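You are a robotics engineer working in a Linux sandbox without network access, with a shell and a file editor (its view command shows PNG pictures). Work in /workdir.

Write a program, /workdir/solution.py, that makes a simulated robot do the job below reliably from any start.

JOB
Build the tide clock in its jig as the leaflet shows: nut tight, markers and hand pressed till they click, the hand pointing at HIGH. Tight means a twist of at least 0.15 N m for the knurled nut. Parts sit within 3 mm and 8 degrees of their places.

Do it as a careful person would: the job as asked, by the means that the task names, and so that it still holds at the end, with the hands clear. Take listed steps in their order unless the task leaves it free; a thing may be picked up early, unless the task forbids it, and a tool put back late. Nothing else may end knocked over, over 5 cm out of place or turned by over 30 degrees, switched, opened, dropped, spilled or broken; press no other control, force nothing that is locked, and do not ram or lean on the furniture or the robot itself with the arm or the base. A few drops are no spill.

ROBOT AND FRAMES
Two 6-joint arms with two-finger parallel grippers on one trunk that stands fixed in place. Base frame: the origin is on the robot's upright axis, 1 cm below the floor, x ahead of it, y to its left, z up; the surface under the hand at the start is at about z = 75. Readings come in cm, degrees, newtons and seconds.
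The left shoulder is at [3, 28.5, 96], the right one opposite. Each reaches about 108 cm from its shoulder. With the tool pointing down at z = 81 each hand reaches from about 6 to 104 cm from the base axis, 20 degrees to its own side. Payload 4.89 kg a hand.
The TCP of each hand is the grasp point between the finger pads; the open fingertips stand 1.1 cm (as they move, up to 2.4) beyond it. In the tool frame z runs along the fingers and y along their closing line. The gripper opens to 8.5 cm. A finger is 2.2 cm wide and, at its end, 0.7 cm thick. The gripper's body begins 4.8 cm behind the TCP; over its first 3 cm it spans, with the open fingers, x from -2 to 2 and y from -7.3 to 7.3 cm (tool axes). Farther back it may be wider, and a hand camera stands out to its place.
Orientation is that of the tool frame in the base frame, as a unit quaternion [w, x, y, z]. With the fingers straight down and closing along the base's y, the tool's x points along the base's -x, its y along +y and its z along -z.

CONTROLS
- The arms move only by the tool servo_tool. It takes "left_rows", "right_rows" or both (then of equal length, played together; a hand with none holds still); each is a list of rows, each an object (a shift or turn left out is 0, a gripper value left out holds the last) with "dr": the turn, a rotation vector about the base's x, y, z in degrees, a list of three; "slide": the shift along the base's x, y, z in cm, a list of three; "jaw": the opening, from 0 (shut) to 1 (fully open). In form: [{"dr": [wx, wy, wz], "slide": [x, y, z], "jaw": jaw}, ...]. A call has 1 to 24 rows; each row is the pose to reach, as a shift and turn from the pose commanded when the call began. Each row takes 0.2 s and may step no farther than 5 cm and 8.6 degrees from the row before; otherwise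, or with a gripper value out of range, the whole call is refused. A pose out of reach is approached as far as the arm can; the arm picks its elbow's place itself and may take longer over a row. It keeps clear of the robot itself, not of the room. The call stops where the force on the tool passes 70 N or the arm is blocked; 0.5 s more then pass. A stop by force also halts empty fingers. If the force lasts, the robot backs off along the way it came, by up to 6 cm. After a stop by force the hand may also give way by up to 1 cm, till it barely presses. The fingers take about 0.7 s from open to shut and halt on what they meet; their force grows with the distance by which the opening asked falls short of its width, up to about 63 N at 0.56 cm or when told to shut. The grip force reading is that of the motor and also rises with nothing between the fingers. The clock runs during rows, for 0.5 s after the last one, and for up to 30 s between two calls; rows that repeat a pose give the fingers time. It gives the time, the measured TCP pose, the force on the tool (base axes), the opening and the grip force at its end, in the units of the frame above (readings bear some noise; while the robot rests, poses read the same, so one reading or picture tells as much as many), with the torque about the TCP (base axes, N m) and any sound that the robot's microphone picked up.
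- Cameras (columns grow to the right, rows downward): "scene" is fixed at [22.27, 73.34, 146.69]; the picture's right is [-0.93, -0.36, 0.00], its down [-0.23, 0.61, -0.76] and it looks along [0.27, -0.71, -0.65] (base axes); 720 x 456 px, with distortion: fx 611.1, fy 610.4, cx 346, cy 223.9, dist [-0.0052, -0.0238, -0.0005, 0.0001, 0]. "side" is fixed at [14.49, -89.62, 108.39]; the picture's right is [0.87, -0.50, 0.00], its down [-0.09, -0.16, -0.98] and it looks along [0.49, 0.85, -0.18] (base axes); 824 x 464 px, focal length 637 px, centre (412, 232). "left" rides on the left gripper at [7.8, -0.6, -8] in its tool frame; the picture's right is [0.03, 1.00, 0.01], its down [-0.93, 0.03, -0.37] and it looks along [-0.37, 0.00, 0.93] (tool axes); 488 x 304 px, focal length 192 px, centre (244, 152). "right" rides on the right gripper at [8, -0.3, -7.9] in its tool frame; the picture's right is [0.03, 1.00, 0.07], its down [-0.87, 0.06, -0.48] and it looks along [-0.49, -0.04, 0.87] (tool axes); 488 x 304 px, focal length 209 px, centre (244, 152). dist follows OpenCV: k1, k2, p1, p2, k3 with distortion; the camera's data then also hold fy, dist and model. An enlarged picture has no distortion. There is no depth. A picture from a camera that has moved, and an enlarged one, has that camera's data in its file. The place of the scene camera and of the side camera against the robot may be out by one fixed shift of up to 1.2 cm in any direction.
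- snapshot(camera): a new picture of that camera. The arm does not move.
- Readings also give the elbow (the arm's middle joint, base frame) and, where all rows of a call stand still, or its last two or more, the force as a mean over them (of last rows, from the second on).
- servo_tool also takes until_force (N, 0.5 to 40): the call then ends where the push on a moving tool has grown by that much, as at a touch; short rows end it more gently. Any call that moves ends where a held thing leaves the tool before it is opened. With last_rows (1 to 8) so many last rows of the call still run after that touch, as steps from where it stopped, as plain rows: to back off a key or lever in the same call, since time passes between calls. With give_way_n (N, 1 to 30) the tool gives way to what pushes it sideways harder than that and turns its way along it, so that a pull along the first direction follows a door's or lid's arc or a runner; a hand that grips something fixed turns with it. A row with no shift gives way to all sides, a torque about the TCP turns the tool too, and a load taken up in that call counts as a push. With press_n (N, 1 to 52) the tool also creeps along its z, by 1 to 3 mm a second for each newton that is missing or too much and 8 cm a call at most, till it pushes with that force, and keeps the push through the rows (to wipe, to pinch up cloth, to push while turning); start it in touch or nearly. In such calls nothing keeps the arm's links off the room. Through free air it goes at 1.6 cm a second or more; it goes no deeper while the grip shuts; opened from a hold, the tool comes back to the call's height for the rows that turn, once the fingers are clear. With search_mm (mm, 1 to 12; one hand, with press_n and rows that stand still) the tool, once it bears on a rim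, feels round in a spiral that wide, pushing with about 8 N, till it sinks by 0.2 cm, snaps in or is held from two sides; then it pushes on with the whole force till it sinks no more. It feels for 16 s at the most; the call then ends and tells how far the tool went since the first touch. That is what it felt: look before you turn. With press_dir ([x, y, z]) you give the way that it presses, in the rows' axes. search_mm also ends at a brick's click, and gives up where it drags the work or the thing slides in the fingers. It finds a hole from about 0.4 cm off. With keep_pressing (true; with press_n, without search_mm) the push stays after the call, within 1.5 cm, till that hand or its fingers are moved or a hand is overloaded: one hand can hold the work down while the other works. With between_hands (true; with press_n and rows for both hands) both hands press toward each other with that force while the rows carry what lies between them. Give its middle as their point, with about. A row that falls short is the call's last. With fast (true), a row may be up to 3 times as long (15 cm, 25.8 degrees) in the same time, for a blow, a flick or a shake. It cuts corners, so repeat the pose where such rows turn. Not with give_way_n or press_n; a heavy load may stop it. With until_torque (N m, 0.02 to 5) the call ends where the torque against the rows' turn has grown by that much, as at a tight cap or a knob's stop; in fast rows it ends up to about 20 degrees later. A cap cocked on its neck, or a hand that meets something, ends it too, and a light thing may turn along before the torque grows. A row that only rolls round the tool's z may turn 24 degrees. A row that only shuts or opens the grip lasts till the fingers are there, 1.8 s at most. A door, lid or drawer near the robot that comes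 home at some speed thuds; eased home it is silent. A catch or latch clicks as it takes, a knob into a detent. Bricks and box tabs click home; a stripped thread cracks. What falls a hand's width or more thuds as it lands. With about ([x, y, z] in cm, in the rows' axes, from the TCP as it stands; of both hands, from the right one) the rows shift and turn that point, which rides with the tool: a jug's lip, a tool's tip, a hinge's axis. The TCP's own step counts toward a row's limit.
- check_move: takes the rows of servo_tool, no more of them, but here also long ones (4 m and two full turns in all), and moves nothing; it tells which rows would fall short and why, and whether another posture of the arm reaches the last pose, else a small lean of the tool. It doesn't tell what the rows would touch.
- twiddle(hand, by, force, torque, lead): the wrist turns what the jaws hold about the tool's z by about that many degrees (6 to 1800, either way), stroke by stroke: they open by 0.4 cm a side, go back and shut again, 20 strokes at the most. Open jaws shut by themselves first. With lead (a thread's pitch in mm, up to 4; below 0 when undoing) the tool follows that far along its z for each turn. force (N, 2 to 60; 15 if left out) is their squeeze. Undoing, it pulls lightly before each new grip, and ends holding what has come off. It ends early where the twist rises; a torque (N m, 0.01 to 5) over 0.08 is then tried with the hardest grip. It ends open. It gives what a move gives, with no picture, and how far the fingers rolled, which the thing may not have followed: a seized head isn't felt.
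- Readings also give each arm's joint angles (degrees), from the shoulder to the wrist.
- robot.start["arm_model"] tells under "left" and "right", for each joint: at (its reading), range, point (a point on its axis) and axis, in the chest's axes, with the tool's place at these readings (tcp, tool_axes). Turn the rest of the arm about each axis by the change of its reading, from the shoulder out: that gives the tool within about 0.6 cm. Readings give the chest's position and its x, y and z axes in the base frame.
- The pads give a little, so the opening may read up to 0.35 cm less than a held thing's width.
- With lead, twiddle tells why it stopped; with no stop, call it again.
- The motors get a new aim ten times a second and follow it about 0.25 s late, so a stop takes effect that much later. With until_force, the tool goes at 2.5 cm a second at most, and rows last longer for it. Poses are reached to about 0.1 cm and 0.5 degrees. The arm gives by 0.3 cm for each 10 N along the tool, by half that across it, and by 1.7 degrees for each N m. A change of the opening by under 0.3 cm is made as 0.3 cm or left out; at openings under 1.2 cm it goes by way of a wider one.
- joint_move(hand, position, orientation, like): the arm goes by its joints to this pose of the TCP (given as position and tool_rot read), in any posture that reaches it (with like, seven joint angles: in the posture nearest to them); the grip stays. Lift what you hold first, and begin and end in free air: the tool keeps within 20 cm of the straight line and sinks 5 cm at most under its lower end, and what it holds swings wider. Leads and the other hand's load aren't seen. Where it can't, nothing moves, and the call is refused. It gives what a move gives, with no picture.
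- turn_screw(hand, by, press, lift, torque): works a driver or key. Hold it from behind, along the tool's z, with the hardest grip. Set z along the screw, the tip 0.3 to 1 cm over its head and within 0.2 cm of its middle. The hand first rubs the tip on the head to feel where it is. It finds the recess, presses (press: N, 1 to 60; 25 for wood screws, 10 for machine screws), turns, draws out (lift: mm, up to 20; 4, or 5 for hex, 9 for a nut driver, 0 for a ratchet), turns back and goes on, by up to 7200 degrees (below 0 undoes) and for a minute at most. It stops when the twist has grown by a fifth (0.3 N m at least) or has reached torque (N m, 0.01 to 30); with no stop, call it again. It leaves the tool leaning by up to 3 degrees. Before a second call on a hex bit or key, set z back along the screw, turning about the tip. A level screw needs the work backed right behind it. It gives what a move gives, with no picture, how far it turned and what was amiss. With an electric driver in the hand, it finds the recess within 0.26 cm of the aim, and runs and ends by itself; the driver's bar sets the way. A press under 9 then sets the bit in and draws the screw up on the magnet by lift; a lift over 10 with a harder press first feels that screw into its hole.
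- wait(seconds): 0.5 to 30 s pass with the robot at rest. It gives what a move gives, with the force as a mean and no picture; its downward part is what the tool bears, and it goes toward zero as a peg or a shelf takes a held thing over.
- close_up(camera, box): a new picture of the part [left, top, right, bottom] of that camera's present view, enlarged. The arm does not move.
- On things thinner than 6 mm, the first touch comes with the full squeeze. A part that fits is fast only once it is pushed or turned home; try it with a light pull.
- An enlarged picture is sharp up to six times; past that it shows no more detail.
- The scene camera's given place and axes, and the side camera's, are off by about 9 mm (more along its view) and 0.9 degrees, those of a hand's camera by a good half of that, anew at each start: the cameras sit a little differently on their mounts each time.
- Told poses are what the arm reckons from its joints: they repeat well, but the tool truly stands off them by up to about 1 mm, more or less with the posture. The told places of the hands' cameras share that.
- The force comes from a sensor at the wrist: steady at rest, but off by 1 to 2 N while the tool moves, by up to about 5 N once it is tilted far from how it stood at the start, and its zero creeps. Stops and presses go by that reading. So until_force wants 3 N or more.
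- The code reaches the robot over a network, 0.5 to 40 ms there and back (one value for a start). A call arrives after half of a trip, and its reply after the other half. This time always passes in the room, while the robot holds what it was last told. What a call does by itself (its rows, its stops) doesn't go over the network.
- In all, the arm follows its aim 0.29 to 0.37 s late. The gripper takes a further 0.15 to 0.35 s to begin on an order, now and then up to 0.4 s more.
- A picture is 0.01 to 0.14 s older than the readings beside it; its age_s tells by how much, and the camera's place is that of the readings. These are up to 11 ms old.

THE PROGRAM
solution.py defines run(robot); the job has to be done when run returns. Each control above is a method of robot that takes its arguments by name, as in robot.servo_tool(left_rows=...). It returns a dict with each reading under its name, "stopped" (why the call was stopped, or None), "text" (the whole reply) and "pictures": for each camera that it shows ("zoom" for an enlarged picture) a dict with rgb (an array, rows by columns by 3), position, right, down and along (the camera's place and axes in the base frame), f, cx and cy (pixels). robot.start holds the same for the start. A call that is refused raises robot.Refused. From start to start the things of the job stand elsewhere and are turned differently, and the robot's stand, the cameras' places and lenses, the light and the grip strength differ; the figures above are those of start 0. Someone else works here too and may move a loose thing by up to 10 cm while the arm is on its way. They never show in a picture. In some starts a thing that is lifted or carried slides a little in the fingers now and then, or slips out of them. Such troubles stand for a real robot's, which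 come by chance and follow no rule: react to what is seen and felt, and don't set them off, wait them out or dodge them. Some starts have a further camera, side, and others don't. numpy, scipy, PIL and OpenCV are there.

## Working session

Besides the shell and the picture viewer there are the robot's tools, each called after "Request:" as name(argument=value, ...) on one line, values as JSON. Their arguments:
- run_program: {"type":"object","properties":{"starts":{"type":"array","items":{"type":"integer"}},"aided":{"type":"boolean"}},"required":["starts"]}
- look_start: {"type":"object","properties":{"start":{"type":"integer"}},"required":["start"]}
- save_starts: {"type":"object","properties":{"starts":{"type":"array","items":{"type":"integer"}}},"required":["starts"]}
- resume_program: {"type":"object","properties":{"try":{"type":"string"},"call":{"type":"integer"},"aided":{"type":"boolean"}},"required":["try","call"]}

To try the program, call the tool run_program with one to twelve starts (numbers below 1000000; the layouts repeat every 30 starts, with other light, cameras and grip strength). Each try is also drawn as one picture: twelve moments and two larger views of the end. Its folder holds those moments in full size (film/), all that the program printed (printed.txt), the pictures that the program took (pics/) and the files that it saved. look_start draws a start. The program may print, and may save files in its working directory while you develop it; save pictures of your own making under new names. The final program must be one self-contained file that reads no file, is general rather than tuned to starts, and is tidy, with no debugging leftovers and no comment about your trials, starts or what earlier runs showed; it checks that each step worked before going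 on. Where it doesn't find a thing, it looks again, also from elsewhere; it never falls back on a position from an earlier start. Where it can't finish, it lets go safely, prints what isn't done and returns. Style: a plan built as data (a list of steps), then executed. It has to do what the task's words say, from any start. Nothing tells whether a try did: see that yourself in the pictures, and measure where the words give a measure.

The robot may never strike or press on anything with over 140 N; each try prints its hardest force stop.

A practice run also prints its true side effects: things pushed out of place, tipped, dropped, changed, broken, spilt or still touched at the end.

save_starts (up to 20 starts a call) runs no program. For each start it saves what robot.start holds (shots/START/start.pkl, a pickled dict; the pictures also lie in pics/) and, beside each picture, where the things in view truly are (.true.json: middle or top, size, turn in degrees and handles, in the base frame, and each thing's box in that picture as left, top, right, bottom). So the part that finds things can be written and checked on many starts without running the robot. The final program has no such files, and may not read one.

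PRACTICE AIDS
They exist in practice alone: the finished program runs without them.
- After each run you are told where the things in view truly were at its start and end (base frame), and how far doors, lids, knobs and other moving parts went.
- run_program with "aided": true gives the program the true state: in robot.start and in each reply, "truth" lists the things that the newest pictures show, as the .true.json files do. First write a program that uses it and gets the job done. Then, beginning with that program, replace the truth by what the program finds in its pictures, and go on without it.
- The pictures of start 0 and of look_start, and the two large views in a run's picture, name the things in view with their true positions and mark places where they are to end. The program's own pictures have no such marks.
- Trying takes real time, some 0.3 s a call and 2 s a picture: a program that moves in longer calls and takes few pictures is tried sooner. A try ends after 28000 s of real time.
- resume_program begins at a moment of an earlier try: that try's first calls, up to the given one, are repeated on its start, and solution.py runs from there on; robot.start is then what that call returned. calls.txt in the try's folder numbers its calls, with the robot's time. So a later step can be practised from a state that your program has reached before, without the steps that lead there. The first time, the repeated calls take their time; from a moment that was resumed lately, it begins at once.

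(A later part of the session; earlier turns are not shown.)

```bash
cd /workdir && wc -l src/* && cat src/40_arm.py src/45_bench.py
```

```text
    22 src/00_head.py
   116 src/10_geom.py
    72 src/15_shapes.py
   261 src/20_view.py
   213 src/30_find.py
   273 src/35_parts.py
   222 src/40_arm.py
   192 src/45_bench.py
   331 src/50_survey.py
   418 src/60_handle.py
   168 src/65_dial.py
   274 src/70_job.py
    22 src/80_run.py
  2584 total
# ---------------------------------------------------------------- arms

UPPER_ARM, FOREARM, WRIST_SIDE, WRIST_LINK, HAND_LENGTH = 42.5, 39.2, 13.4, 10.0, 24.2
FULL_OPENING = 8.5
EMPTY_GRIP, LIGHT_GRIP = 2.5, 8.0   # N


def fingertip(opening):
    """How far the fingertips stand beyond the TCP at this opening."""
    return np.sqrt(5.7 ** 2 - (opening / 2 - 0.55) ** 2) - 3.27


def pad_rim(opening):
    """The rim of a finger pad, with its rounded corners, midway between the fingers."""
    arc, tip = np.radians(np.linspace(0, 90, 16)), fingertip(opening)
    half = np.vstack([np.c_[np.linspace(0, 0.75, 16), np.full(16, tip)],
                      np.c_[0.75 + 0.35 * np.sin(arc), tip - 0.35 + 0.35 * np.cos(arc)],
                      np.c_[np.full(50, 1.1), np.linspace(tip - 0.35, tip - 3.0, 50)]])
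    return np.insert(np.vstack([half, half * [-1, 1]]), 1, 0.0, axis=1)


def pinch(point, R, dip, width):
    """The pose at which the pads reach `dip` below a point and are centred on it at its level."""
    rim, ahead = pad_rim(width) @ R.T, np.cross(R[:, 1], Z)
    level = rim[:, 2].min() + dip
    chord = rim[rim[:, 2] <= level + 1e-3] @ ahead
    return Pose(point - level * Z - ahead * (chord.min() + chord.max()) / 2, R)


class Arm:
    def __init__(self, rig, side):
        self.rig, self.side = rig, side
        self.sign = 1.0 if side == "left" else -1.0
        self.shoulder = np.array([6.0, 42.0 * self.sign, 96.0])
        self.mount, self.white, self.calibrated = np.zeros(6), np.zeros(2), False
        self.aim = self.pose
        self.held = self.dial = None
        view = View(rig.robot.snapshot(camera=side)["pictures"][side])
        self.bracket, self.focal, self.frame = self.pose.holding(view.told), view.f, view.size

    @property
    def pose(self):
        w, x, y, z = self.rig.state[self.side + "_tool_rot"]
        return Pose(self.rig.state[self.side + "_position"], Rotation.from_quat([x, y, z, w]).as_matrix())

    @property
    def force(self):
        return np.array(self.rig.state[self.side + "_force"], float)

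    @property
    def opening(self):
        return float(self.rig.state[self.side + "_width"])

    @property
    def squeeze(self):
        return float(self.rig.state[self.side + "_grasp_force"])

    @property
    def camera(self):
        """The hand camera in the tool's frame."""
        return self.bracket.carrying(Pose(self.mount[:3], turn(self.mount[3:])))

    def wrist(self, p, axis):
        """The wrist's middle, the normal of the arm's plane and the way the wrist link points."""
        middle = p - HAND_LENGTH * axis
        out = middle - self.shoulder
        lean = np.arcsin(min(1.0, WRIST_SIDE / max(norm(out[:2]), 1e-6)))
        pan = np.arctan2(out[1], out[0]) + self.sign * lean
        normal = np.array([-np.sin(pan), np.cos(pan), 0.0])
        return middle, normal, unit(np.cross(axis, normal))

    def roll(self, pose):
        link = self.wrist(pose.p, pose.axis)[2]
        return np.degrees(np.arctan2(link @ pose.R[:, 1], -link @ pose.R[:, 0]))

    def rolled(self, p, axis, roll):
        link = self.wrist(p, axis)[2]
        return Pose(p, np.array([-link, np.cross(link, axis), axis]).T @ turn(Z * roll))

    def reaches(self, pose):
        middle, normal, link = self.wrist(pose.p, pose.axis)
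        out = middle - WRIST_LINK * link - self.shoulder
        ahead = out @ np.cross(normal, Z)
        return (ahead > 4.0 and 14.0 < np.hypot(ahead, out[2]) < UPPER_ARM + FOREARM - 1.0
                and norm((middle - self.shoulder)[:2]) > WRIST_SIDE + 4.0
                and abs(self.roll(pose)) < 170.0 and abs(normal @ pose.axis) < 0.94)

    def spheres(self, pose, opening):
        """Middles and radii of balls that fill the hand, its camera and the wrist."""
        balls = hand_balls(round(opening, 1))
        middle, normal, link = self.wrist(pose.p, pose.axis)
        knuckle = middle - WRIST_LINK * link
        forearm = knuckle + self.sign * WRIST_SIDE * normal
        camera = pose.carrying(self.bracket).world(box((-1.2, 1.2), (-0.3, 0.3), (-1.5, -3.5)))
        wrist = [middle + pose.axis, middle - 2 * pose.axis, knuckle, knuckle - 2 * link, forearm]
        return (np.vstack([pose.world(balls[:, :3]), camera, wrist]),
                np.r_[balls[:, 3], np.full(len(camera), 2.3), np.full(len(wrist), 6.0)])

    def path(self, start, goal, stride=4.0, sweep=8.0):
        """Rows from one pose to another that keep the last joint within its range."""
        tilt = turn_between(np.eye(3), swing(start.axis, goal.axis))
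        first, last = self.roll(start), self.roll(goal)
        count = max(1, int(np.ceil(norm(goal.p - start.p) / stride)))
        while True:
            poses = [self.rolled(start.p + t * (goal.p - start.p), turn(t * tilt) @ start.axis,
                                 first + t * (last - first)) for t in np.arange(1, count + 1) / count]
            widest = max(norm(turn_between(a.R, b.R)) for a, b in zip([start] + poses, poses))
            if widest <= sweep or count > 150:
                return poses
            count = int(np.ceil(count * min(widest / sweep, 12.0)))

    def through(self, goals, stride=4.0, sweep=8.0):
        return [pose for a, b in zip((self.aim,) + goals, goals) for pose in self.path(a, b, stride, sweep)]

    def go(self, *goals, stride=4.0, sweep=8.0, opening=None, **options):
        poses = self.through(goals, stride, sweep)
        return self.rig.play({self: poses + poses[-1:]}, opening, **options)

    def shift(self, d, **options):
        return self.go(self.aim.shifted(d), **options)

    def set_jaws(self, opening):
        return self.rig.play({self: [self.aim]}, opening)

    def picture(self, around=None, size=0.0):
        """The whole view, or a close-up that is `size` cm high at the given point."""
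        robot = self.rig.robot
        if around is None:
            picture = robot.snapshot(camera=self.side)["pictures"][self.side]
        else:
            c = self.pose.carrying(self.camera).local(around)
            depth, whole = max(c[2], 3.0), self.frame
            half = whole / 2 * np.clip(self.focal * size / depth / whole[1], 1 / 6, 1)
            middle = np.clip(whole / 2 + self.focal * c[:2] / depth, half, whole - half)
            corners = [float(v) for v in np.r_[middle - half, middle + half]]
            picture = robot.close_up(camera=self.side, box=corners)["pictures"]["zoom"]
        view = View(picture, self.mount, self.white)
        hand = view.told.holder(self.bracket)
        for part in finger_boxes(self.opening):
            view.hide(hand.world(box(*part)), int(0.03 * view.f / 12) + 1)
        return view


def finger_boxes(opening):
    """The pads, their backs and the links of both fingers, as x, y and z ranges in the tool's frame."""
    tip, half = fingertip(opening), opening / 2
    parts = [((-1.1, 1.1), (half, half + 0.7), (tip - 3.8, tip)),
             ((-0.8, 0.8), (half + 0.7, half + 1.35), (tip - 3.8, tip - 0.55)),
             ((-1.5, 1.5), (half + 0.05, half + 3.3), (tip - 5.6, tip - 3.8)),
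             ((-2.0, 2.0), (0.0, min(half + 6.3, 7.4)), (-9.0, tip - 5.6))]
    return [(xs, (side * ys[0], side * ys[1]), zs) for xs, ys, zs in parts for side in (1, -1)]


@functools.lru_cache(maxsize=None)
def hand_balls(opening):
    """Rows of x, y, z and radius that fill the gripper, in the tool's frame."""
    balls = [[0.0, 0.0, z, 4.4] for z in np.arange(-9.0, -22.0, -3.0)]
    for ranges in finger_boxes(opening):
        radius = np.ptp(ranges, axis=1).min() / 2
        steps = [np.linspace(min(r) + radius, max(r) - radius, int(np.ptp(r) / radius - 0.5)) for r in ranges]
        balls += [[*point, radius] for point in itertools.product(*steps)]
    return np.array(balls)


class Rig:
    """The robot with its newest readings."""

    def __init__(self, robot):
        self.robot, self.state, self.clicks = robot, robot.start, 0
        self.left, self.right = Arm(self, "left"), Arm(self, "right")
        self.arms = (self.left, self.right)
        self.mishaps = (Setback, robot.Refused, ValueError, IndexError, cv2.error)

    def call(self, control, **arguments):
        self.state = getattr(self.robot, control)(**arguments)
        self.clicks += any(sound in str(self.state.get("heard")) for sound in ("snap", "click"))
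        return self.state

    def can_follow(self, paths):
        """Whether the arms can run through their poses, keeping clear of the robot itself."""
        orders = {arm.side + "_rows": rows(arm.aim, thinned(poses, 24)) for arm, poses in paths.items()}
        return "every row is in reach" in self.robot.check_move(**orders)["text"]

    def play(self, paths, opening=None, **options):
        """Runs the arms through their poses; returns whether they got to the end without a stop.

        Losing a held part on the way is a setback.
        """
        count = max(len(poses) for poses in paths.values())
        for begin in range(0, count, 22):
            orders = {}
            for arm, poses in paths.items():
                part = [poses[min(k, len(poses) - 1)] for k in range(begin, min(begin + 22, count))]
                orders[arm.side + "_rows"] = rows(arm.aim, part, opening)
                arm.aim = part[-1]
            reply = self.call("servo_tool", **orders, **options)
            lost = [arm.held.name for arm in paths if arm.held and arm.squeeze < EMPTY_GRIP]
            if lost or reply["stopped"] or "out of reach" in reply["text"]:
                for arm in paths:
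                    arm.aim = arm.pose
                if lost:
                    raise Setback("the %s slipped out of the fingers" % lost[0])
                return False
        return True


def thinned(poses, count):
    return [poses[(k * len(poses) - 1) // count] for k in range(1, count + 1)]


def rows(start, poses, opening=None):
    """Poses as shifts and turns from a start; the turns run on past half a circle."""
    found, last = [], np.zeros(3)
    for pose in poses:
        angle = turn_between(start.R, pose.R)
        last = min(angle, angle - 360 * unit(angle), key=lambda way: norm(way - last))
        found.append({"slide": (pose.p - start.p).tolist(), "dr": last.tolist()})
        if opening is not None:
            found[-1]["jaw"] = float(np.clip(opening / FULL_OPENING, 0, 1))
    return found


# ---------------------------------------------------------------- the bench and moving about on it

# How far a way may swerve inward and upward, in cm.
DETOURS = ((0, None), (0, 0), (0, 1.8), (0, 3.5), (0, 7), (8, 7), (0, 14), (16, 12), (8, 22), (24, 18))


class Obstacles:
    """Convex bodies as prisms in their own frames; turned bodies count as cylinders."""

    def __init__(self, bodies):
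        self.p = np.array([pose.world((body.min(0) + body.max(0)) / 2) for pose, body in bodies])
        self.R = np.array([pose.R for pose, _ in bodies])
        self.halves = np.array([pose.s * np.ptp(body, axis=0) / 2 for pose, body in bodies])[:, None]
        self.rounding = self.halves[..., 0] * np.array([[len(body) > 16] for _, body in bodies])

    def distance(self, points):
        q = np.abs((points - self.p[:, None]) @ self.R) - self.halves
        x, y, z = q[..., 0] + self.rounding, q[..., 1] + self.rounding, q[..., 2]
        side = np.hypot(np.maximum(x, 0), np.maximum(y, 0)) + np.minimum(np.maximum(x, y), 0) - self.rounding
        return (np.hypot(np.maximum(side, 0), np.maximum(z, 0)) + np.minimum(np.maximum(side, z), 0)).min(0)

    def gaps(self, arm, pose, opening):
        """How far each piece of the arm stays off; the bulkier ones are given a wider berth."""
        points, radii = arm.spheres(pose, opening)
        return self.distance(points) - radii - 0.25 * np.maximum(radii - 0.35, 0)

    def room(self, arm, pose, opening):
        return self.gaps(arm, pose, opening).min()

    def crowding(self, arm, pose, opening):
        """How tight a pose is that is come to from above; infinite where it cannot be had."""
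        if not (arm.reaches(pose) and arm.reaches(pose.shifted(4 * Z))):
            return np.inf
        gaps = self.gaps(arm, pose.shifted(0.25 * Z), opening)
        return np.exp(-2 * gaps).sum() if gaps.min() > 0.1 else np.inf

    def top(self, point):
        """The height of the highest surface below a point."""
        heights = point[2] - np.arange(0, 12, 0.01)
        inside = self.distance(np.c_[np.tile(point[:2], (len(heights), 1)), heights]) <= 0
        return heights[inside.argmax()]


class Bench:
    """The robot and all that it has found out about its workplace."""

    def __init__(self, robot):
        self.rig = Rig(robot)
        self.left, self.right = self.rig.arms
        self.table, self.scale = TOLD_TABLE, 1.0
        self.dial = self.pedestal = self.jig = self.rack = self.leaflet = self.scrap_tray = None
        self.parts, self.spots = [], []
        self.arm, self.last_seen, self.bad_grasps = self.left, None, []

    @property
    def ground(self):
        """The jig's frame at the level of the bench top."""
        return Pose(np.r_[self.jig.p[:2], self.table], self.jig.R)

    def spans(self, point):
        """Whether a point lies over this workplace's share of the bench top."""
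        x, y, _ = self.ground.local(point)
        return -27 < x < 34 and -56 < y < 37

    def seat(self, place):
        """The pose of a part at a place on the dial, or with no place in the jig's pocket."""
        return self.jig if place is None else Pose(self.dial.world(place), self.dial.R, self.scale)

    def floors(self):
        """The level things on which a part may lie, as far as they are known."""
        things = [(Pose(Z * self.table), TOP), (self.pedestal, PEDESTAL), (self.dial, DIAL_BODY),
                  (self.jig, JIG_BOARD), (self.rack, RACK_BLOCK), (self.rack, TRAY)]
        return [(pose, body) for pose, body in things if pose]

    def furniture(self):
        room = self.jig and Pose(self.jig.p, self.jig.R)
        easel = room and room.carrying(Pose(NEIGHBOURS_EASEL, turn(-LEAFLET_LEAN * Y)))
        things = [(self.jig, JIG_FITTINGS), (room, KEEP_OUT), (self.rack, PEG), (self.leaflet, [EASEL]),
                  (easel, [EASEL]), (Pose(np.zeros(3)), [TRUNK])]
        return (self.floors() + [(pose, body) for pose, bodies in things if pose for body in bodies]
                + [self.scrap_tray] * bool(self.scrap_tray))

    def obstacles(self, without=None):
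        """All that stands fast: the furniture, the parts that are known and those seated in the rack."""
        bodies = [(part.pose, body) for part in self.parts for body in BODIES[part.kind]
                  if part is not without and part.grip is None]
        bodies += [(spot.seat.pose, BODIES[spot.seat.kind][0]) for spot in self.spots if spot.seat]
        return Obstacles(bodies + [(pose, body) for pose, body in self.furniture() if body is not without])

    def loose_spots(self):
        return [spot for spot in self.spots if spot.strength > 0.3 and not spot.seat and not spot.vain_looks]

    def litter(self):
        """The loose things, which would give way to a touch."""
        return Obstacles([(Pose(np.zeros(3)), TRUNK)] + [(Pose(spot.p), LUMP) for spot in self.loose_spots()])

    def route(self, arm, goal, opening):
        """The corners of the ways to a goal that are clear and within reach, the roomy and low ones first."""
        fields, start = (self.obstacles(), self.litter()), arm.aim
        load = arm.held.grip.world(np.vstack(BODIES[arm.held.kind])) if arm.held else np.zeros((1, 3))

        def room(pose):
            return min(min(field.room(arm, pose, opening), field.distance(pose.world(load)).min()) for field in fields)

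        ends = [(end, room(end)) for end in (start, goal)]

        def berth(pose):
            """The room at a pose, which counts as ample where it grows on the way from a tight end."""
            spare = room(pose) if arm.reaches(pose) else -np.inf
            needed = min(given - 0.2 * abs(given) - 0.05 + 0.15 * norm(pose.p - end.p)
                         + 0.02 * norm(turn_between(pose.R, end.R)) for end, given in ends)
            return np.inf if spare > needed else spare

        inward, narrow = unit((arm.shoulder + [35, -15 * arm.sign, 0] - (start.p + goal.p) / 2) * [1, 1, 0]), []
        for pull, rise in DETOURS:
            corners = [start, goal]
            if rise is not None:
                top = max(start.p[2], goal.p[2]) + rise
                corners[1:1] = [Pose(np.r_[pose.p[:2], top] + pull * inward, pose.R) for pose in corners]
            way = [pose for a, b in zip(corners, corners[1:]) for pose in arm.path(a, b, 1.5)]
            berths = list(itertools.takewhile(lambda spare: spare > 0.4, map(berth, way)))
            if len(berths) == len(way) and min(berths) > 1.5:
                yield tuple(corners[1:])
            elif len(berths) == len(way):
                narrow.append((min(berths), tuple(corners[1:])))
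        yield from (corners for _, corners in sorted(narrow, key=lambda entry: -entry[0]))

    def hover(self, arm, poses, height, opening=None):
        """Brings the tool to this height over the first of the poses that it can get to, and returns that pose."""
        for pose in itertools.islice(poses, 12):
            goal = pose.shifted(height * Z)
            for corners in itertools.islice(self.route(arm, goal, max(arm.opening, opening or 0.0)), 4):
                if self.rig.can_follow({arm: arm.through(corners + (pose,))}):
                    if not arm.go(*corners, opening=opening) or norm(arm.pose.p - goal.p) > 0.6:
                        arm.aim = arm.pose
                        raise Setback("the %s arm was stopped on its way" % arm.side)
                    arm.aim = arm.aim.towards(arm.pose, 0.3)
                    return pose
        raise NoWay("no clear way for the %s arm" % arm.side)

    def travel(self, arm, goal, opening=None):
        self.hover(arm, [goal], 0.0, opening)

    def park(self, arm):
        rest = Pose([40.0, 70.0 * arm.sign, 114.0], tool(30 * arm.sign))
        if norm(arm.pose.p - rest.p) > 2.0:
            self.travel(arm, rest)

    def look(self, arm, point, distance, size, side=Z, yaw=None, shun=None):
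        """A close-up of a point from about this distance, as nearly from the given side as may be.

        The hand turns as little as it can, or else to about `yaw`; `shun` is a side to keep away from.
        """
        obstacles, stations = self.obstacles(), []
        sight = turn(-17 * Y) @ Z
        for spin, pitch, farther in itertools.product(range(-180, 180, 20), range(-43, 48, 10), (0, 8)):
            R = tool(spin, pitch)
            pose = Pose(point - R @ (arm.camera.p + (distance + farther) * sight), R)
            if arm.reaches(pose):
                cost = angle_between(-R @ sight, side) + abs(pitch) / 5 + 2 * farther
                cost += abs(arm.roll(pose) - arm.roll(arm.aim)) / 20 if yaw is None else abs(wrap(spin - yaw)) / 2
                cost += 0 if shun is None else 4 * max(0.0, 28 - angle_between(-R @ sight, shun))
                stations.append((cost, pose))
        clear = (pose for _, pose in sorted(stations, key=lambda s: s[0])
                 if obstacles.room(arm, pose, FULL_OPENING) > 1.0)
        self.hover(arm, clear, 0.0, FULL_OPENING)
        return arm.picture(point, size)

    def past_dial(self, view, point):
        """A view of a point, with the dial blanked out unless the point lies on it."""
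        if np.abs(self.dial.local(point)).max() > DIAL_HALF - 1:
            view.hide(self.dial.world(DIAL_BODY))
        return view

    def touch(self, arm, point, part=None):
        """Sets the shut fingers on what lies at about this point; returns the height of its top."""
        obstacles = self.obstacles(part)
        clear = (pose for pose in fingertip_poses(arm, point) if obstacles.room(arm, pose.shifted(0.6 * Z), 0.0) > 0.5)
        pose = self.hover(arm, clear, 2.2, 0.0)
        if arm.go(pose.shifted(-0.8 * Z), stride=0.2, until_force=4):
            raise Setback("nothing was felt where something should be")
        return arm.pose.world(pad_rim(0.0))[:, 2].min()


def fingertip_poses(arm, point):
    """Poses within reach that set the shut fingers on a point, the most upright and nearest first."""
    poses = [(abs(pitch), pinch(point, tool(yaw, pitch), 0.0, 0.0))
             for pitch in (0, -10, 10, -20, 20, -30, 30) for yaw in range(-180, 180, 15)]
    poses.sort(key=lambda entry: entry[0] + abs(arm.roll(entry[1]) - arm.roll(arm.aim)) / 40)
    return (pose for _, pose in poses if arm.reaches(pose.shifted(-2 * Z)) and arm.reaches(pose.shifted(4 * Z)))
```

```bash
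cd /workdir && cat src/60_handle.py
```

```text
# ---------------------------------------------------------------- taking parts and putting them down

Handling = collections.namedtuple("Handling", [
    "level",    # the height on the part at which it is gripped
    "dip",      # how far the pads reach below that
    "width",
    "slant",    # how far from upright the tool may be that sets it in
    "entry",    # the height over its seat at which it may first touch
    "enough"])  # and that from which it finds its seat by itself
HANDLING = {"movement": Handling(1.2, 0.42, 2 * CASE_HALF, 32, POCKET_HEIGHT, 0.3),
            "washer": Handling(0.09, 0.3, 2 * WASHER_RADIUS, 64, 2.07, 0.65),
            "nut": Handling(0.42, 0.25, 2 * NUT_RADIUS, 4, 1.17, 0.3),
            "marker": Handling(0.5, 0.3, 2 * HEAD_RADIUS, 64, STEM_LENGTH, 0.68),
            "hand": Handling(0.75, 0.42, 2 * HUB_RADIUS, 64, 0.5, 0.16)}
SLIGHT_PITCHES, STEEP_PITCHES = (0, -15, 15, -30, 30), (-38, -44, 45, 52, 60)
SLIDES = (0.45, 0.9)
CRAMPED, FAILED_GRASP = 12.0, 30.0      # the risk of a grasp that may brush a loose thing, and of one that has failed
OVER_HANGER = 2.0                       # from the middle of the case to where a finger clears the hanger
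PROBES = np.vstack([np.zeros(3), ring(0.22, 0, 6), ring(0.45, 0, 10)])

Grasp = collections.namedtuple("Grasp", "cost risk arm pose width opening square onward", defaults=[None])


def case_side(pose, way):
    """The direction straight across the movement's case that is nearest to this one."""
    return max((side.R[:, 0] for side in quarter_turns(pose)), key=lambda across: across @ way)


def square_pinches(part, floor):
    """Tool poses that close squarely across a part's axis, with the width that they meet."""
    level, dip, width = HANDLING[part.kind][:3]
    points, axis, tilt = [part.pose.world(Z * level)], part.pose.axis, part.pose.tilt
    dip = min(dip if tilt < 30 else 0.72, points[0][2] - floor + 0.08)
    if 30 < tilt < 150:
        yaws = heading(axis) + np.array([0, 180])
        points += [points[0] + OVER_HANGER * unit(Z - axis[2] * axis)] * (part.kind == "movement")
    else:
        yaws = part.pose.yaw + np.arange(0, 360, 90 if part.kind == "movement" else 15)
    for point, yaw, pitch in itertools.product(points, yaws, SLIGHT_PITCHES + (STEEP_PITCHES if tilt > 30 else ())):
        pose = pinch(point, tool(yaw, pitch), dip, width)
        if tilt > 30 and pitch:
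            # The pads' leading corner will be their lowest once the part is turned: hold it back.
            ahead, lead = unit(pose.axis * [1, 1, 0]), 0.62 if part.kind in ("hand", "movement") else 0.82
            pose = pose.shifted(ahead * min(0.0, lead - ((pose.world(pad_rim(width)) - point) @ ahead).max()))
        if part.kind == "movement":
            pose = Pose(point, swing(pose.R[:, 1], case_side(part.pose, pose.R[:, 1]))).carrying(pose.shifted(-point))
        yield pose, width * part.pose.s


def bulk(part):
    """The points of as much of a part as is stout enough to be gripped."""
    return part.pose.world(np.vstack(BODIES[part.kind][:1 + (part.kind == "marker")]))


def purchase(part, pose):
    """How soundly the fingers meet a part: well inside their pads, and at places that face each other."""
    body = pose.local(bulk(part))
    ends = np.array([body[across > across.max() - 0.05].mean(0) for across in (body[:, 1], -body[:, 1])])
    margin = min(0.3, 0.95 - np.abs(ends[:, 0]).max(), fingertip(np.ptp(body[:, 1])) - ends[:, 2].max())
    return 150 * margin - angle_between(ends[0] - ends[1], Y)


def makeshift_pinches(part, floor):
    """Tool poses that close on a part's body from any side, to get it out of a corner."""
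    body, dip = bulk(part) - part.middle, min(0.38, part.middle[2] - floor + 0.08)
    for yaw, pitch, slide in itertools.product(range(0, 360, 15), SLIGHT_PITCHES + (45,), np.linspace(-0.7, 0.7, 5)):
        R = tool(heading(part.pose.axis) + yaw, pitch)
        span = body @ R[:, 1]
        point = part.middle + R[:, 1] * (span.max() + span.min()) / 2 + slide * np.cross(R[:, 1], Z)
        yield pinch(point, R, dip, np.ptp(span)), np.ptp(span)


def stem_pinches(part, floor):
    """Tool poses that close on the end of a marker's stem, where that is clear of the floor."""
    axis, width = part.pose.axis, 2 * STEM_RADIUS * part.pose.s
    end = part.pose.world(Z * (0.2 - STEM_LENGTH))
    if part.kind == "marker" and end[2] > floor + 0.5:
        yaws = heading(axis) + np.arange(0, 360, 15 if part.pose.tilt > 150 else 180)
        for yaw, pitch, slide in itertools.product(yaws, SLIGHT_PITCHES, (0, 0.6)):
            yield pinch(end - slide * axis * [1, 1, 0], tool(yaw, pitch), 0.3, width), width


def likeness(one, other):
    """How nearly, from 0 to 1, two tool poses put the fingertips at the same places."""
    off = (one.world(2.4 * Z) - other.world(2.4 * Z)) / [1.5, 1.5, 0.7]
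    return np.exp(-off @ off - 6 * norm(np.cross(one.R[:, 1], other.R[:, 1])) ** 2)


def closes_freely(obstacles, part, arm, pose, width):
    """Whether the fingers would catch nothing but the part, nor land on what sticks out of it."""
    bodies = [HEAD] * int(width < 1.2) if part.kind == "marker" else BODIES[part.kind][1:]
    limbs = bodies and Obstacles([(part.pose, body) for body in bodies])
    if limbs and any(limbs.room(arm, pose.shifted(height * Z), width) < 0 for height in (0.0, 0.6, 1.2)):
        return False
    return obstacles.room(arm, pose.shifted(0.25 * Z), width) > 0


def grasps(bench, part, pinches=square_pinches):
    """The ways to take a part, the easiest first."""
    obstacles, litter, found = bench.obstacles(part), bench.litter(), []
    floor = Obstacles(bench.floors()).top(part.middle + 0.3 * Z)
    for (pose, width), arm in itertools.product(pinches(part, floor), bench.rig.arms):
        for play in (1.1, 0.6):
            opening = min(width + play, FULL_OPENING)
            cost = obstacles.crowding(arm, pose, opening)
            if cost < np.inf and closes_freely(obstacles, part, arm, pose, width):
                risk = (25 * max(0.0, 0.3 - litter.room(arm, pose, opening))
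                        + sum(FAILED_GRASP * likeness(bad, pose) for bad in bench.bad_grasps))
                cost += (risk - 10 * play + abs(arm.roll(pose)) / 60 + 60 * (arm is not bench.arm)
                         + (part.pose.tilt < 30) * angle_between(pose.axis, -part.pose.axis))
                found.append(Grasp(cost, risk, arm, pose, width, opening, pinches is square_pinches))
                break
    return sorted(found, key=lambda grasp: grasp.cost)


def interim_grasps(bench, part):
    """Grasps to lay a part down anew with, the least risky first.

    At about equal risk, square ones that can turn it over come before those on its ends or its stem.
    """
    axis = part.pose.axis
    merits = {square_pinches: lambda pose: -2 * max(90, angle_between(pose.axis, -axis)),
              makeshift_pinches: lambda pose: 60 * (pose.R[:, 1] @ axis) ** 2 + pose.tilt / 3 + purchase(part, pose),
              stem_pinches: lambda pose: angle_between(pose.axis, axis) / 3}
    ways = [way for pinches, merit in merits.items() for way in
            sorted(grasps(bench, part, pinches), key=lambda way: (way.risk // CRAMPED, way.cost - merit(way.pose)))[:5]]
    return sorted(ways, key=lambda way: way.risk // CRAMPED)


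def pad_clearance(bench, part, pose):
    """How much higher than at its seat a part has to stay for the pads to clear the dial."""
    if part.kind == "movement":
        return -np.inf
    return bench.dial.p[2] + 0.08 - pose.world(pad_rim(HANDLING[part.kind].width))[:, 2].min()


def spins(bench, arm, part, grip, seat):
    """The costs and turns about its seat's axis with which a part, so gripped, can be set in, the easiest first."""
    handling, obstacles, found = HANDLING[part.kind], bench.obstacles(part), []
    lift = max(0.0, pad_clearance(bench, part, seat.holder(grip)))
    if lift < handling.enough and angle_between(grip.axis, -Z) < handling.slant:
        for spin in (0,) if part.kind in ("movement", "hand") else range(0, 360, 15):
            pose = seat.spun(spin).holder(grip).shifted(lift * Z)
            found.append((obstacles.crowding(arm, pose, handling.width + 0.9) + abs(arm.roll(pose)) / 60, spin))
    return sorted(entry for entry in found if entry[0] < np.inf)


def direct_grasps(bench, part, seat):
    """A few grasps with which a part can be set straight into its seat, the easiest first."""
    options = ((grasp, spins(bench, grasp.arm, part, grasp.pose.holding(part.pose), seat))
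               for grasp in grasps(bench, part) if grasp.risk <= FAILED_GRASP)
    fitting = (grasp._replace(cost=grasp.cost + turns[0][0] + 20 / len(turns),
                              onward=seat.spun(turns[0][1]).holder(grasp.pose.holding(part.pose)))
               for grasp, turns in options if turns)
    return sorted(itertools.islice(fitting, 6), key=lambda grasp: grasp.cost)


def approach(bench, part, ways):
    """Brings a hand over a part for the first of these grasps that it can get to; returns that grasp, or None."""
    for grasp in ways:
        arm = grasp.arm
        use(bench, arm)
        if grasp.onward and not bench.rig.can_follow({arm: arm.through((grasp.onward.shifted(10 * Z), grasp.onward))}):
            continue
        try:
            bench.hover(arm, [grasp.pose], 5.0 if part.kind == "movement" else 3.0, grasp.opening)
            return grasp
        except NoWay:
            continue
    return None


def out_from_under(dial, part):
    """The level shift that draws a part out from under the dial's overhang."""
    middle = dial.local(part.middle) * [1, 1, 0]
    away = dial.world(middle) - dial.world(np.clip(middle, -DIAL_HALF, DIAL_HALF))
    inward = ((part.middle - part.pose.world(np.vstack(BODIES[part.kind]))) @ unit(away)).max()
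    return unit(away) * max(0.0, inward + 1.0 - norm(away))


def shut_on(grasp, narrowest):
    """Shuts the fingers and tells whether they hold a part.

    One that may lie askew is closed on step by step, for a hard squeeze would shoot it away.
    """
    arm = grasp.arm
    for opening in [narrowest - 0.5] if grasp.square else np.arange(grasp.width - 0.25, narrowest - 0.8, -0.31):
        arm.set_jaws(opening)
        if arm.squeeze > LIGHT_GRIP:
            break
    note("gripped", arm.opening, narrowest)
    return -0.35 < arm.opening - narrowest < (0.2 if grasp.square else FULL_OPENING)


def take(bench, part, grasp):
    """Grips and lifts the part over which the hand stands."""
    arm, pose = grasp.arm, grasp.pose
    note("take", part.name, part.pose, arm.side, pose, grasp.cost, grasp.opening, grasp.square, grasp.risk)
    if angle_between(arm.pose.carrying(arm.camera).p - part.middle, Z) < 45:
        view = arm.picture(part.middle, 4 + 1.6 * HANDLING[part.kind].width)
        if not stands_there(bench.past_dial(view, part.middle), part, 0.4):
            raise Setback("the %s is no longer where it was" % part.name)
    bench.bad_grasps.append(pose)
    if not arm.go(pose, stride=0.25, until_force=4):
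        if arm.pose.p[2] > pose.p[2] + 0.3:
            raise Setback("the fingers met something beside the %s" % part.name)
        arm.shift(0.08 * Z)
    if not shut_on(grasp, min(grasp.width, HANDLING[part.kind].width * bench.scale)):
        raise Setback("the %s was not gripped" % part.name)
    grip = arm.pose.holding(part.pose)
    if grasp.square:
        R = swing(case_side(grip, Y), Y) if part.kind == "movement" else swing(grip.axis, grip.axis * [1, 0, 1])
        grip = grip.turned_about(MIDDLES[part.kind], R @ grip.R).shifted(-Y * grip.world(MIDDLES[part.kind]))
    arm.held, part.grip, part.down = part, grip, -arm.pose.R[2]
    aside = out_from_under(bench.dial, part) * (part.kind == "movement")
    way_up = map(arm.aim.carrying(grip).shifted, (1.4 * Z, 1.8 * Z + aside, 3.2 * Z + aside))
    carry(bench.rig, {arm: grip}, *way_up, stride=0.5)
    bench.bad_grasps.pop()


def glide(start, goals, stride):
    """Evenly spaced poses from a start through the goals."""
    poses = []
    for a, b in zip((start,) + goals, goals):
        count = int(max(norm(b.p - a.p) / stride, norm(turn_between(a.R, b.R)) / 4)) + 1
        poses += [a.towards(b, (k + 1) / count) for k in range(count)]
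    return poses


def carry(rig, grips, *goals, stride=0.2):
    """Moves a thing that one or two hands hold; returns the force that acts on them together."""
    arm, grip = next(iter(grips.items()))
    poses = glide(arm.aim.carrying(grip), goals, stride) + [goals[-1]]
    if not rig.play({arm: [pose.holder(grip) for pose in poses] for arm, grip in grips.items()}):
        raise Setback("a part was lost or stopped while it was carried")
    return sum(arm.force for arm in grips)


def sight_held(view, arm, part):
    """The pose of a held part and the share of its outline that shows.

    Its weight may have made it slide, though not across the fingers. Where a pointer droops, the hub tells the place.
    """
    spread, fits = (0.2, 0.2, 0.2, 0, 0, 5 * (part.kind in ("hand", "movement")), 0.2), []
    slides = [(0.0, -Z), *itertools.product(SLIDES, (-Z, arm.pose.R @ part.down))]
    for (slide, down), outline in itertools.product(slides, (None, hub_outline)[:1 + (part.kind == "hand")]):
        guess = part.pose.shifted(slide * down)
        pose, share = fit_part([view], part.kind, guess, spread, (8, 4, 2, 2), outline)
        doubt = (0.2 * (slide > 0) + 0.1 * slide + norm(pose.p - guess.p) + 2 * abs(pose.s / guess.s - 1)
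                 + 3 * max(0.0, abs((pose.p - guess.p) @ arm.pose.R[:, 1]) - 0.12) + 0.2 * bool(outline))
        fits.append((share - doubt, pose, share))
    return max(fits, key=lambda found: found[0])[1:]


def regauge(bench, arm, seat):
    """Measures in one picture how the part sits between the fingers and where its seat is, which it returns."""
    part = arm.held
    part.pose = arm.pose.carrying(part.grip)
    view = arm.picture(part.middle - Z, {"movement": 13, "hand": 12}.get(part.kind, 8))
    pose, share = sight_held(view, arm, part)
    note("regauge", part.name, (pose.p - part.pose.p) @ arm.pose.R, pose.s / part.pose.s, share)
    if share > 0.5:
        part.grip = arm.pose.holding(Pose(pose.world(MIDDLES[part.kind]) - part.pose.s * pose.R @ MIDDLES[part.kind],
                                          pose.R, part.pose.s))
    for body in BODIES[part.kind]:
        view.hide(pose.world(body))
    if part.kind != "movement":
        dial, share = fit([view], bench.dial, dial_outline, (0.03, 0.03, 0.01, 0, 0, 0, 0), (6, 3, 2), "darkness")
        note("   seat", dial.p - bench.dial.p, share)
        if share > 0.5:
            return seat.shifted(dial.p - bench.dial.p)
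    return seat


def feel_in(rig, grips, seat, entry, enough, lowest):
    """Lowers a carried thing onto its seat, giving way sideways and trying round about where it stands on a rim."""
    arm, grip = next(iter(grips.items()))
    for probe in PROBES:
        goal, height, push, stalls = seat.shifted(probe), entry, np.zeros(3), 0
        unloaded = carry(rig, grips, goal.shifted((entry + 0.35) * Z))
        while height > lowest if push[2] < 7 else norm(push[:2]) > 1.5 and stalls < 3:
            if push[2] < 7:
                height = max(lowest, height - 0.35)
            else:
                stalls += 1
            if norm(push[:2]) > 1.5:
                goal = goal.shifted(np.clip(push * [1, 1, 0] / 50, -0.1, 0.1))
            push = carry(rig, grips, goal.shifted(height * Z)) - unloaded
        left = arm.pose.carrying(grip).p[2] - seat.p[2]
        note("felt", probe, goal.p - seat.p, left, height, push)
        if left < max(enough, lowest + 0.2):
            return True
        carry(rig, grips, goal.shifted((entry + 0.6) * Z), stride=0.5)
    return False


def let_go(arm):
    part = arm.held
    part.pose = arm.pose.carrying(part.grip)
    arm.held = part.grip = None
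    arm.go(Pose(np.r_[arm.aim.p[:2], max(arm.aim.p[2], arm.pose.p[2])], arm.aim.R))
    arm.set_jaws(max(arm.opening, HANDLING[part.kind].width * part.pose.s - 0.1) + 0.9)
    arm.shift((5.0 if part.kind == "movement" else 3.2) * Z, stride=0.8)


def free_places(bench, arm):
    """Clear places on as much of the bench as has been looked over, the roomiest and handiest first."""
    places = bench.ground.world(box(range(-18, 14, 2), range(-44, 32, 2), (0,)) if bench.rack
                                else box(range(-20, 14, 2), range(6, 32, 2), (0,)))
    room = np.min([field.distance(places + Z) for field in (bench.obstacles(TOP), bench.litter())], 0)
    stretch = norm((places - arm.shoulder - [46, -22 * arm.sign, 0])[:, :2], axis=1)
    chosen = []
    for k in np.argsort(0.08 * stretch - np.minimum(room, 7.0)):
        if room[k] > 3.0 and all(norm(places[k] - other) > 7 for other in chosen):
            chosen.append(places[k])
    return chosen


def resting_poses(bench, arm):
    """Tool poses that lay the held part down at a clear place: a marker on its side, all else upright."""
    part, obstacles = arm.held, bench.obstacles()
    body = np.vstack([part.grip.world(np.vstack(BODIES[part.kind])), pad_rim(arm.opening)])
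    tilt = 86.0 if part.kind == "marker" else 0.0
    pitch = min(range(-38, 61, 2), key=lambda pitch: abs(angle_between(tool(0, pitch) @ part.grip.axis, Z) - tilt)
                + abs(pitch) / 5)
    for place in free_places(bench, arm):
        poses = [Pose(np.r_[(place - R @ part.grip.p)[:2], bench.table - (body @ R[2]).min()], R)
                 for R in (tool(yaw, pitch) for yaw in range(0, 360, 30))]
        costs = [obstacles.crowding(arm, pose, arm.opening + 0.9) + abs(arm.roll(pose)) / 60 for pose in poses]
        yield from (poses[k] for k in np.argsort(costs) if costs[k] < np.inf)


def lay_down(bench, arm, seat=None):
    """Puts the held part on the bench, if possible so that it can be taken to the given seat from there."""
    part = arm.held
    poses, scores = list(itertools.islice(resting_poses(bench, arm), 48)), []
    for pose in poses * bool(seat):
        ways = direct_grasps(bench, Part(part.kind, pose.carrying(part.grip)), seat)
        scores.append((sum(1.0 if way.arm is arm else 0.2 for way in ways), pose))
        if scores[-1][0] >= 3:
            break
    pose = bench.hover(arm, [pose for _, pose in sorted(scores, key=lambda entry: -entry[0])[:3]] + poses, 2.5)
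    note("lay down", part.name, pose.carrying(part.grip))
    arm.go(pose.shifted(-0.6 * Z), stride=0.25, until_force=4)
    let_go(arm)
    forget(bench, part)


def forget(bench, part):
    """Keeps of a loose part only about where it should be."""
    bench.parts.remove(part)
    bench.last_seen = part.middle
    if part.name in TINTS:
        level = Obstacles(bench.floors()).top(part.middle + Z) + 0.7
        bench.spots.insert(0, Spot(np.r_[part.middle[:2], level], np.array(TINTS[part.name]), 9.0, part.name))


def make_room(bench, part, risk):
    """Lays a loose neighbour of a part aside, if it can be gripped at less than this risk; tells whether it did."""
    spot = min(bench.loose_spots(), key=lambda spot: norm(spot.p - part.middle), default=None)
    neighbour = spot and norm(spot.p - part.middle) < 4.0 and examine(bench, spot)
    if not neighbour:
        return False
    strike_off(bench, neighbour)
    bench.parts.append(neighbour)
    grasp = approach(bench, neighbour, [way for way in interim_grasps(bench, neighbour) if way.risk < risk])
    if not grasp:
        forget(bench, neighbour)
        return False
    take(bench, neighbour, grasp)
    lay_down(bench, bench.arm)
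    forget(bench, part)
    return True


def fetch(bench, name, place):
    """Takes up a part so that it can go to its place; lays it down anew where that needs another grip."""
    for _ in range(5):
        part = find_movement(bench) if name == "movement" else seek(bench, name)
        arm_for(bench, part.middle)
        tumbled = part.kind == "movement" and part.pose.tilt > 30
        direct = not tumbled and approach(bench, part, direct_grasps(bench, part, bench.seat(place)))
        if direct:
            take(bench, part, direct)
            return part
        ways = interim_grasps(bench, part)
        risk = ways[0].risk if ways else np.inf
        if risk > CRAMPED and make_room(bench, part, risk):
            continue
        grasp = approach(bench, part, ways)
        if not grasp:
            raise Setback("there is no room to grip the %s" % name)
        take(bench, part, grasp)
        lay_down(bench, bench.arm, bench.seat(place))
    raise Setback("no grip was found with which the %s can be fitted" % name)


def bring(bench, name, place):
    """Fetches a part and lowers it onto its seat; it is still held afterwards."""
    part = fetch(bench, name, place)
    arm, handling = bench.arm, HANDLING[part.kind]
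    part.seat, part.clicks = bench.seat(place), bench.rig.clicks
    for _ in range(2):
        seat = bench.seat(place)
        poses = [seat.spun(spin).holder(part.grip) for _, spin in spins(bench, arm, part, part.grip, seat)]
        seat = bench.hover(arm, poses, handling.entry + 2.2).carrying(part.grip)
        note("bring", name, seat.holder(part.grip))
        seat = regauge(bench, arm, seat)
        pose = seat.holder(part.grip)
        if not arm.go(pose.shifted((handling.entry + 0.9) * Z), stride=0.25):
            raise Setback("the %s was stopped above its place" % name)
        arm.aim = arm.aim.towards(arm.pose, 0.6)
        lowest = max(-0.25, pad_clearance(bench, part, pose))
        if feel_in(bench.rig, {arm: part.grip}, seat, handling.entry, handling.enough, lowest):
            return part
    raise Setback("the %s did not go into its place" % name)
```

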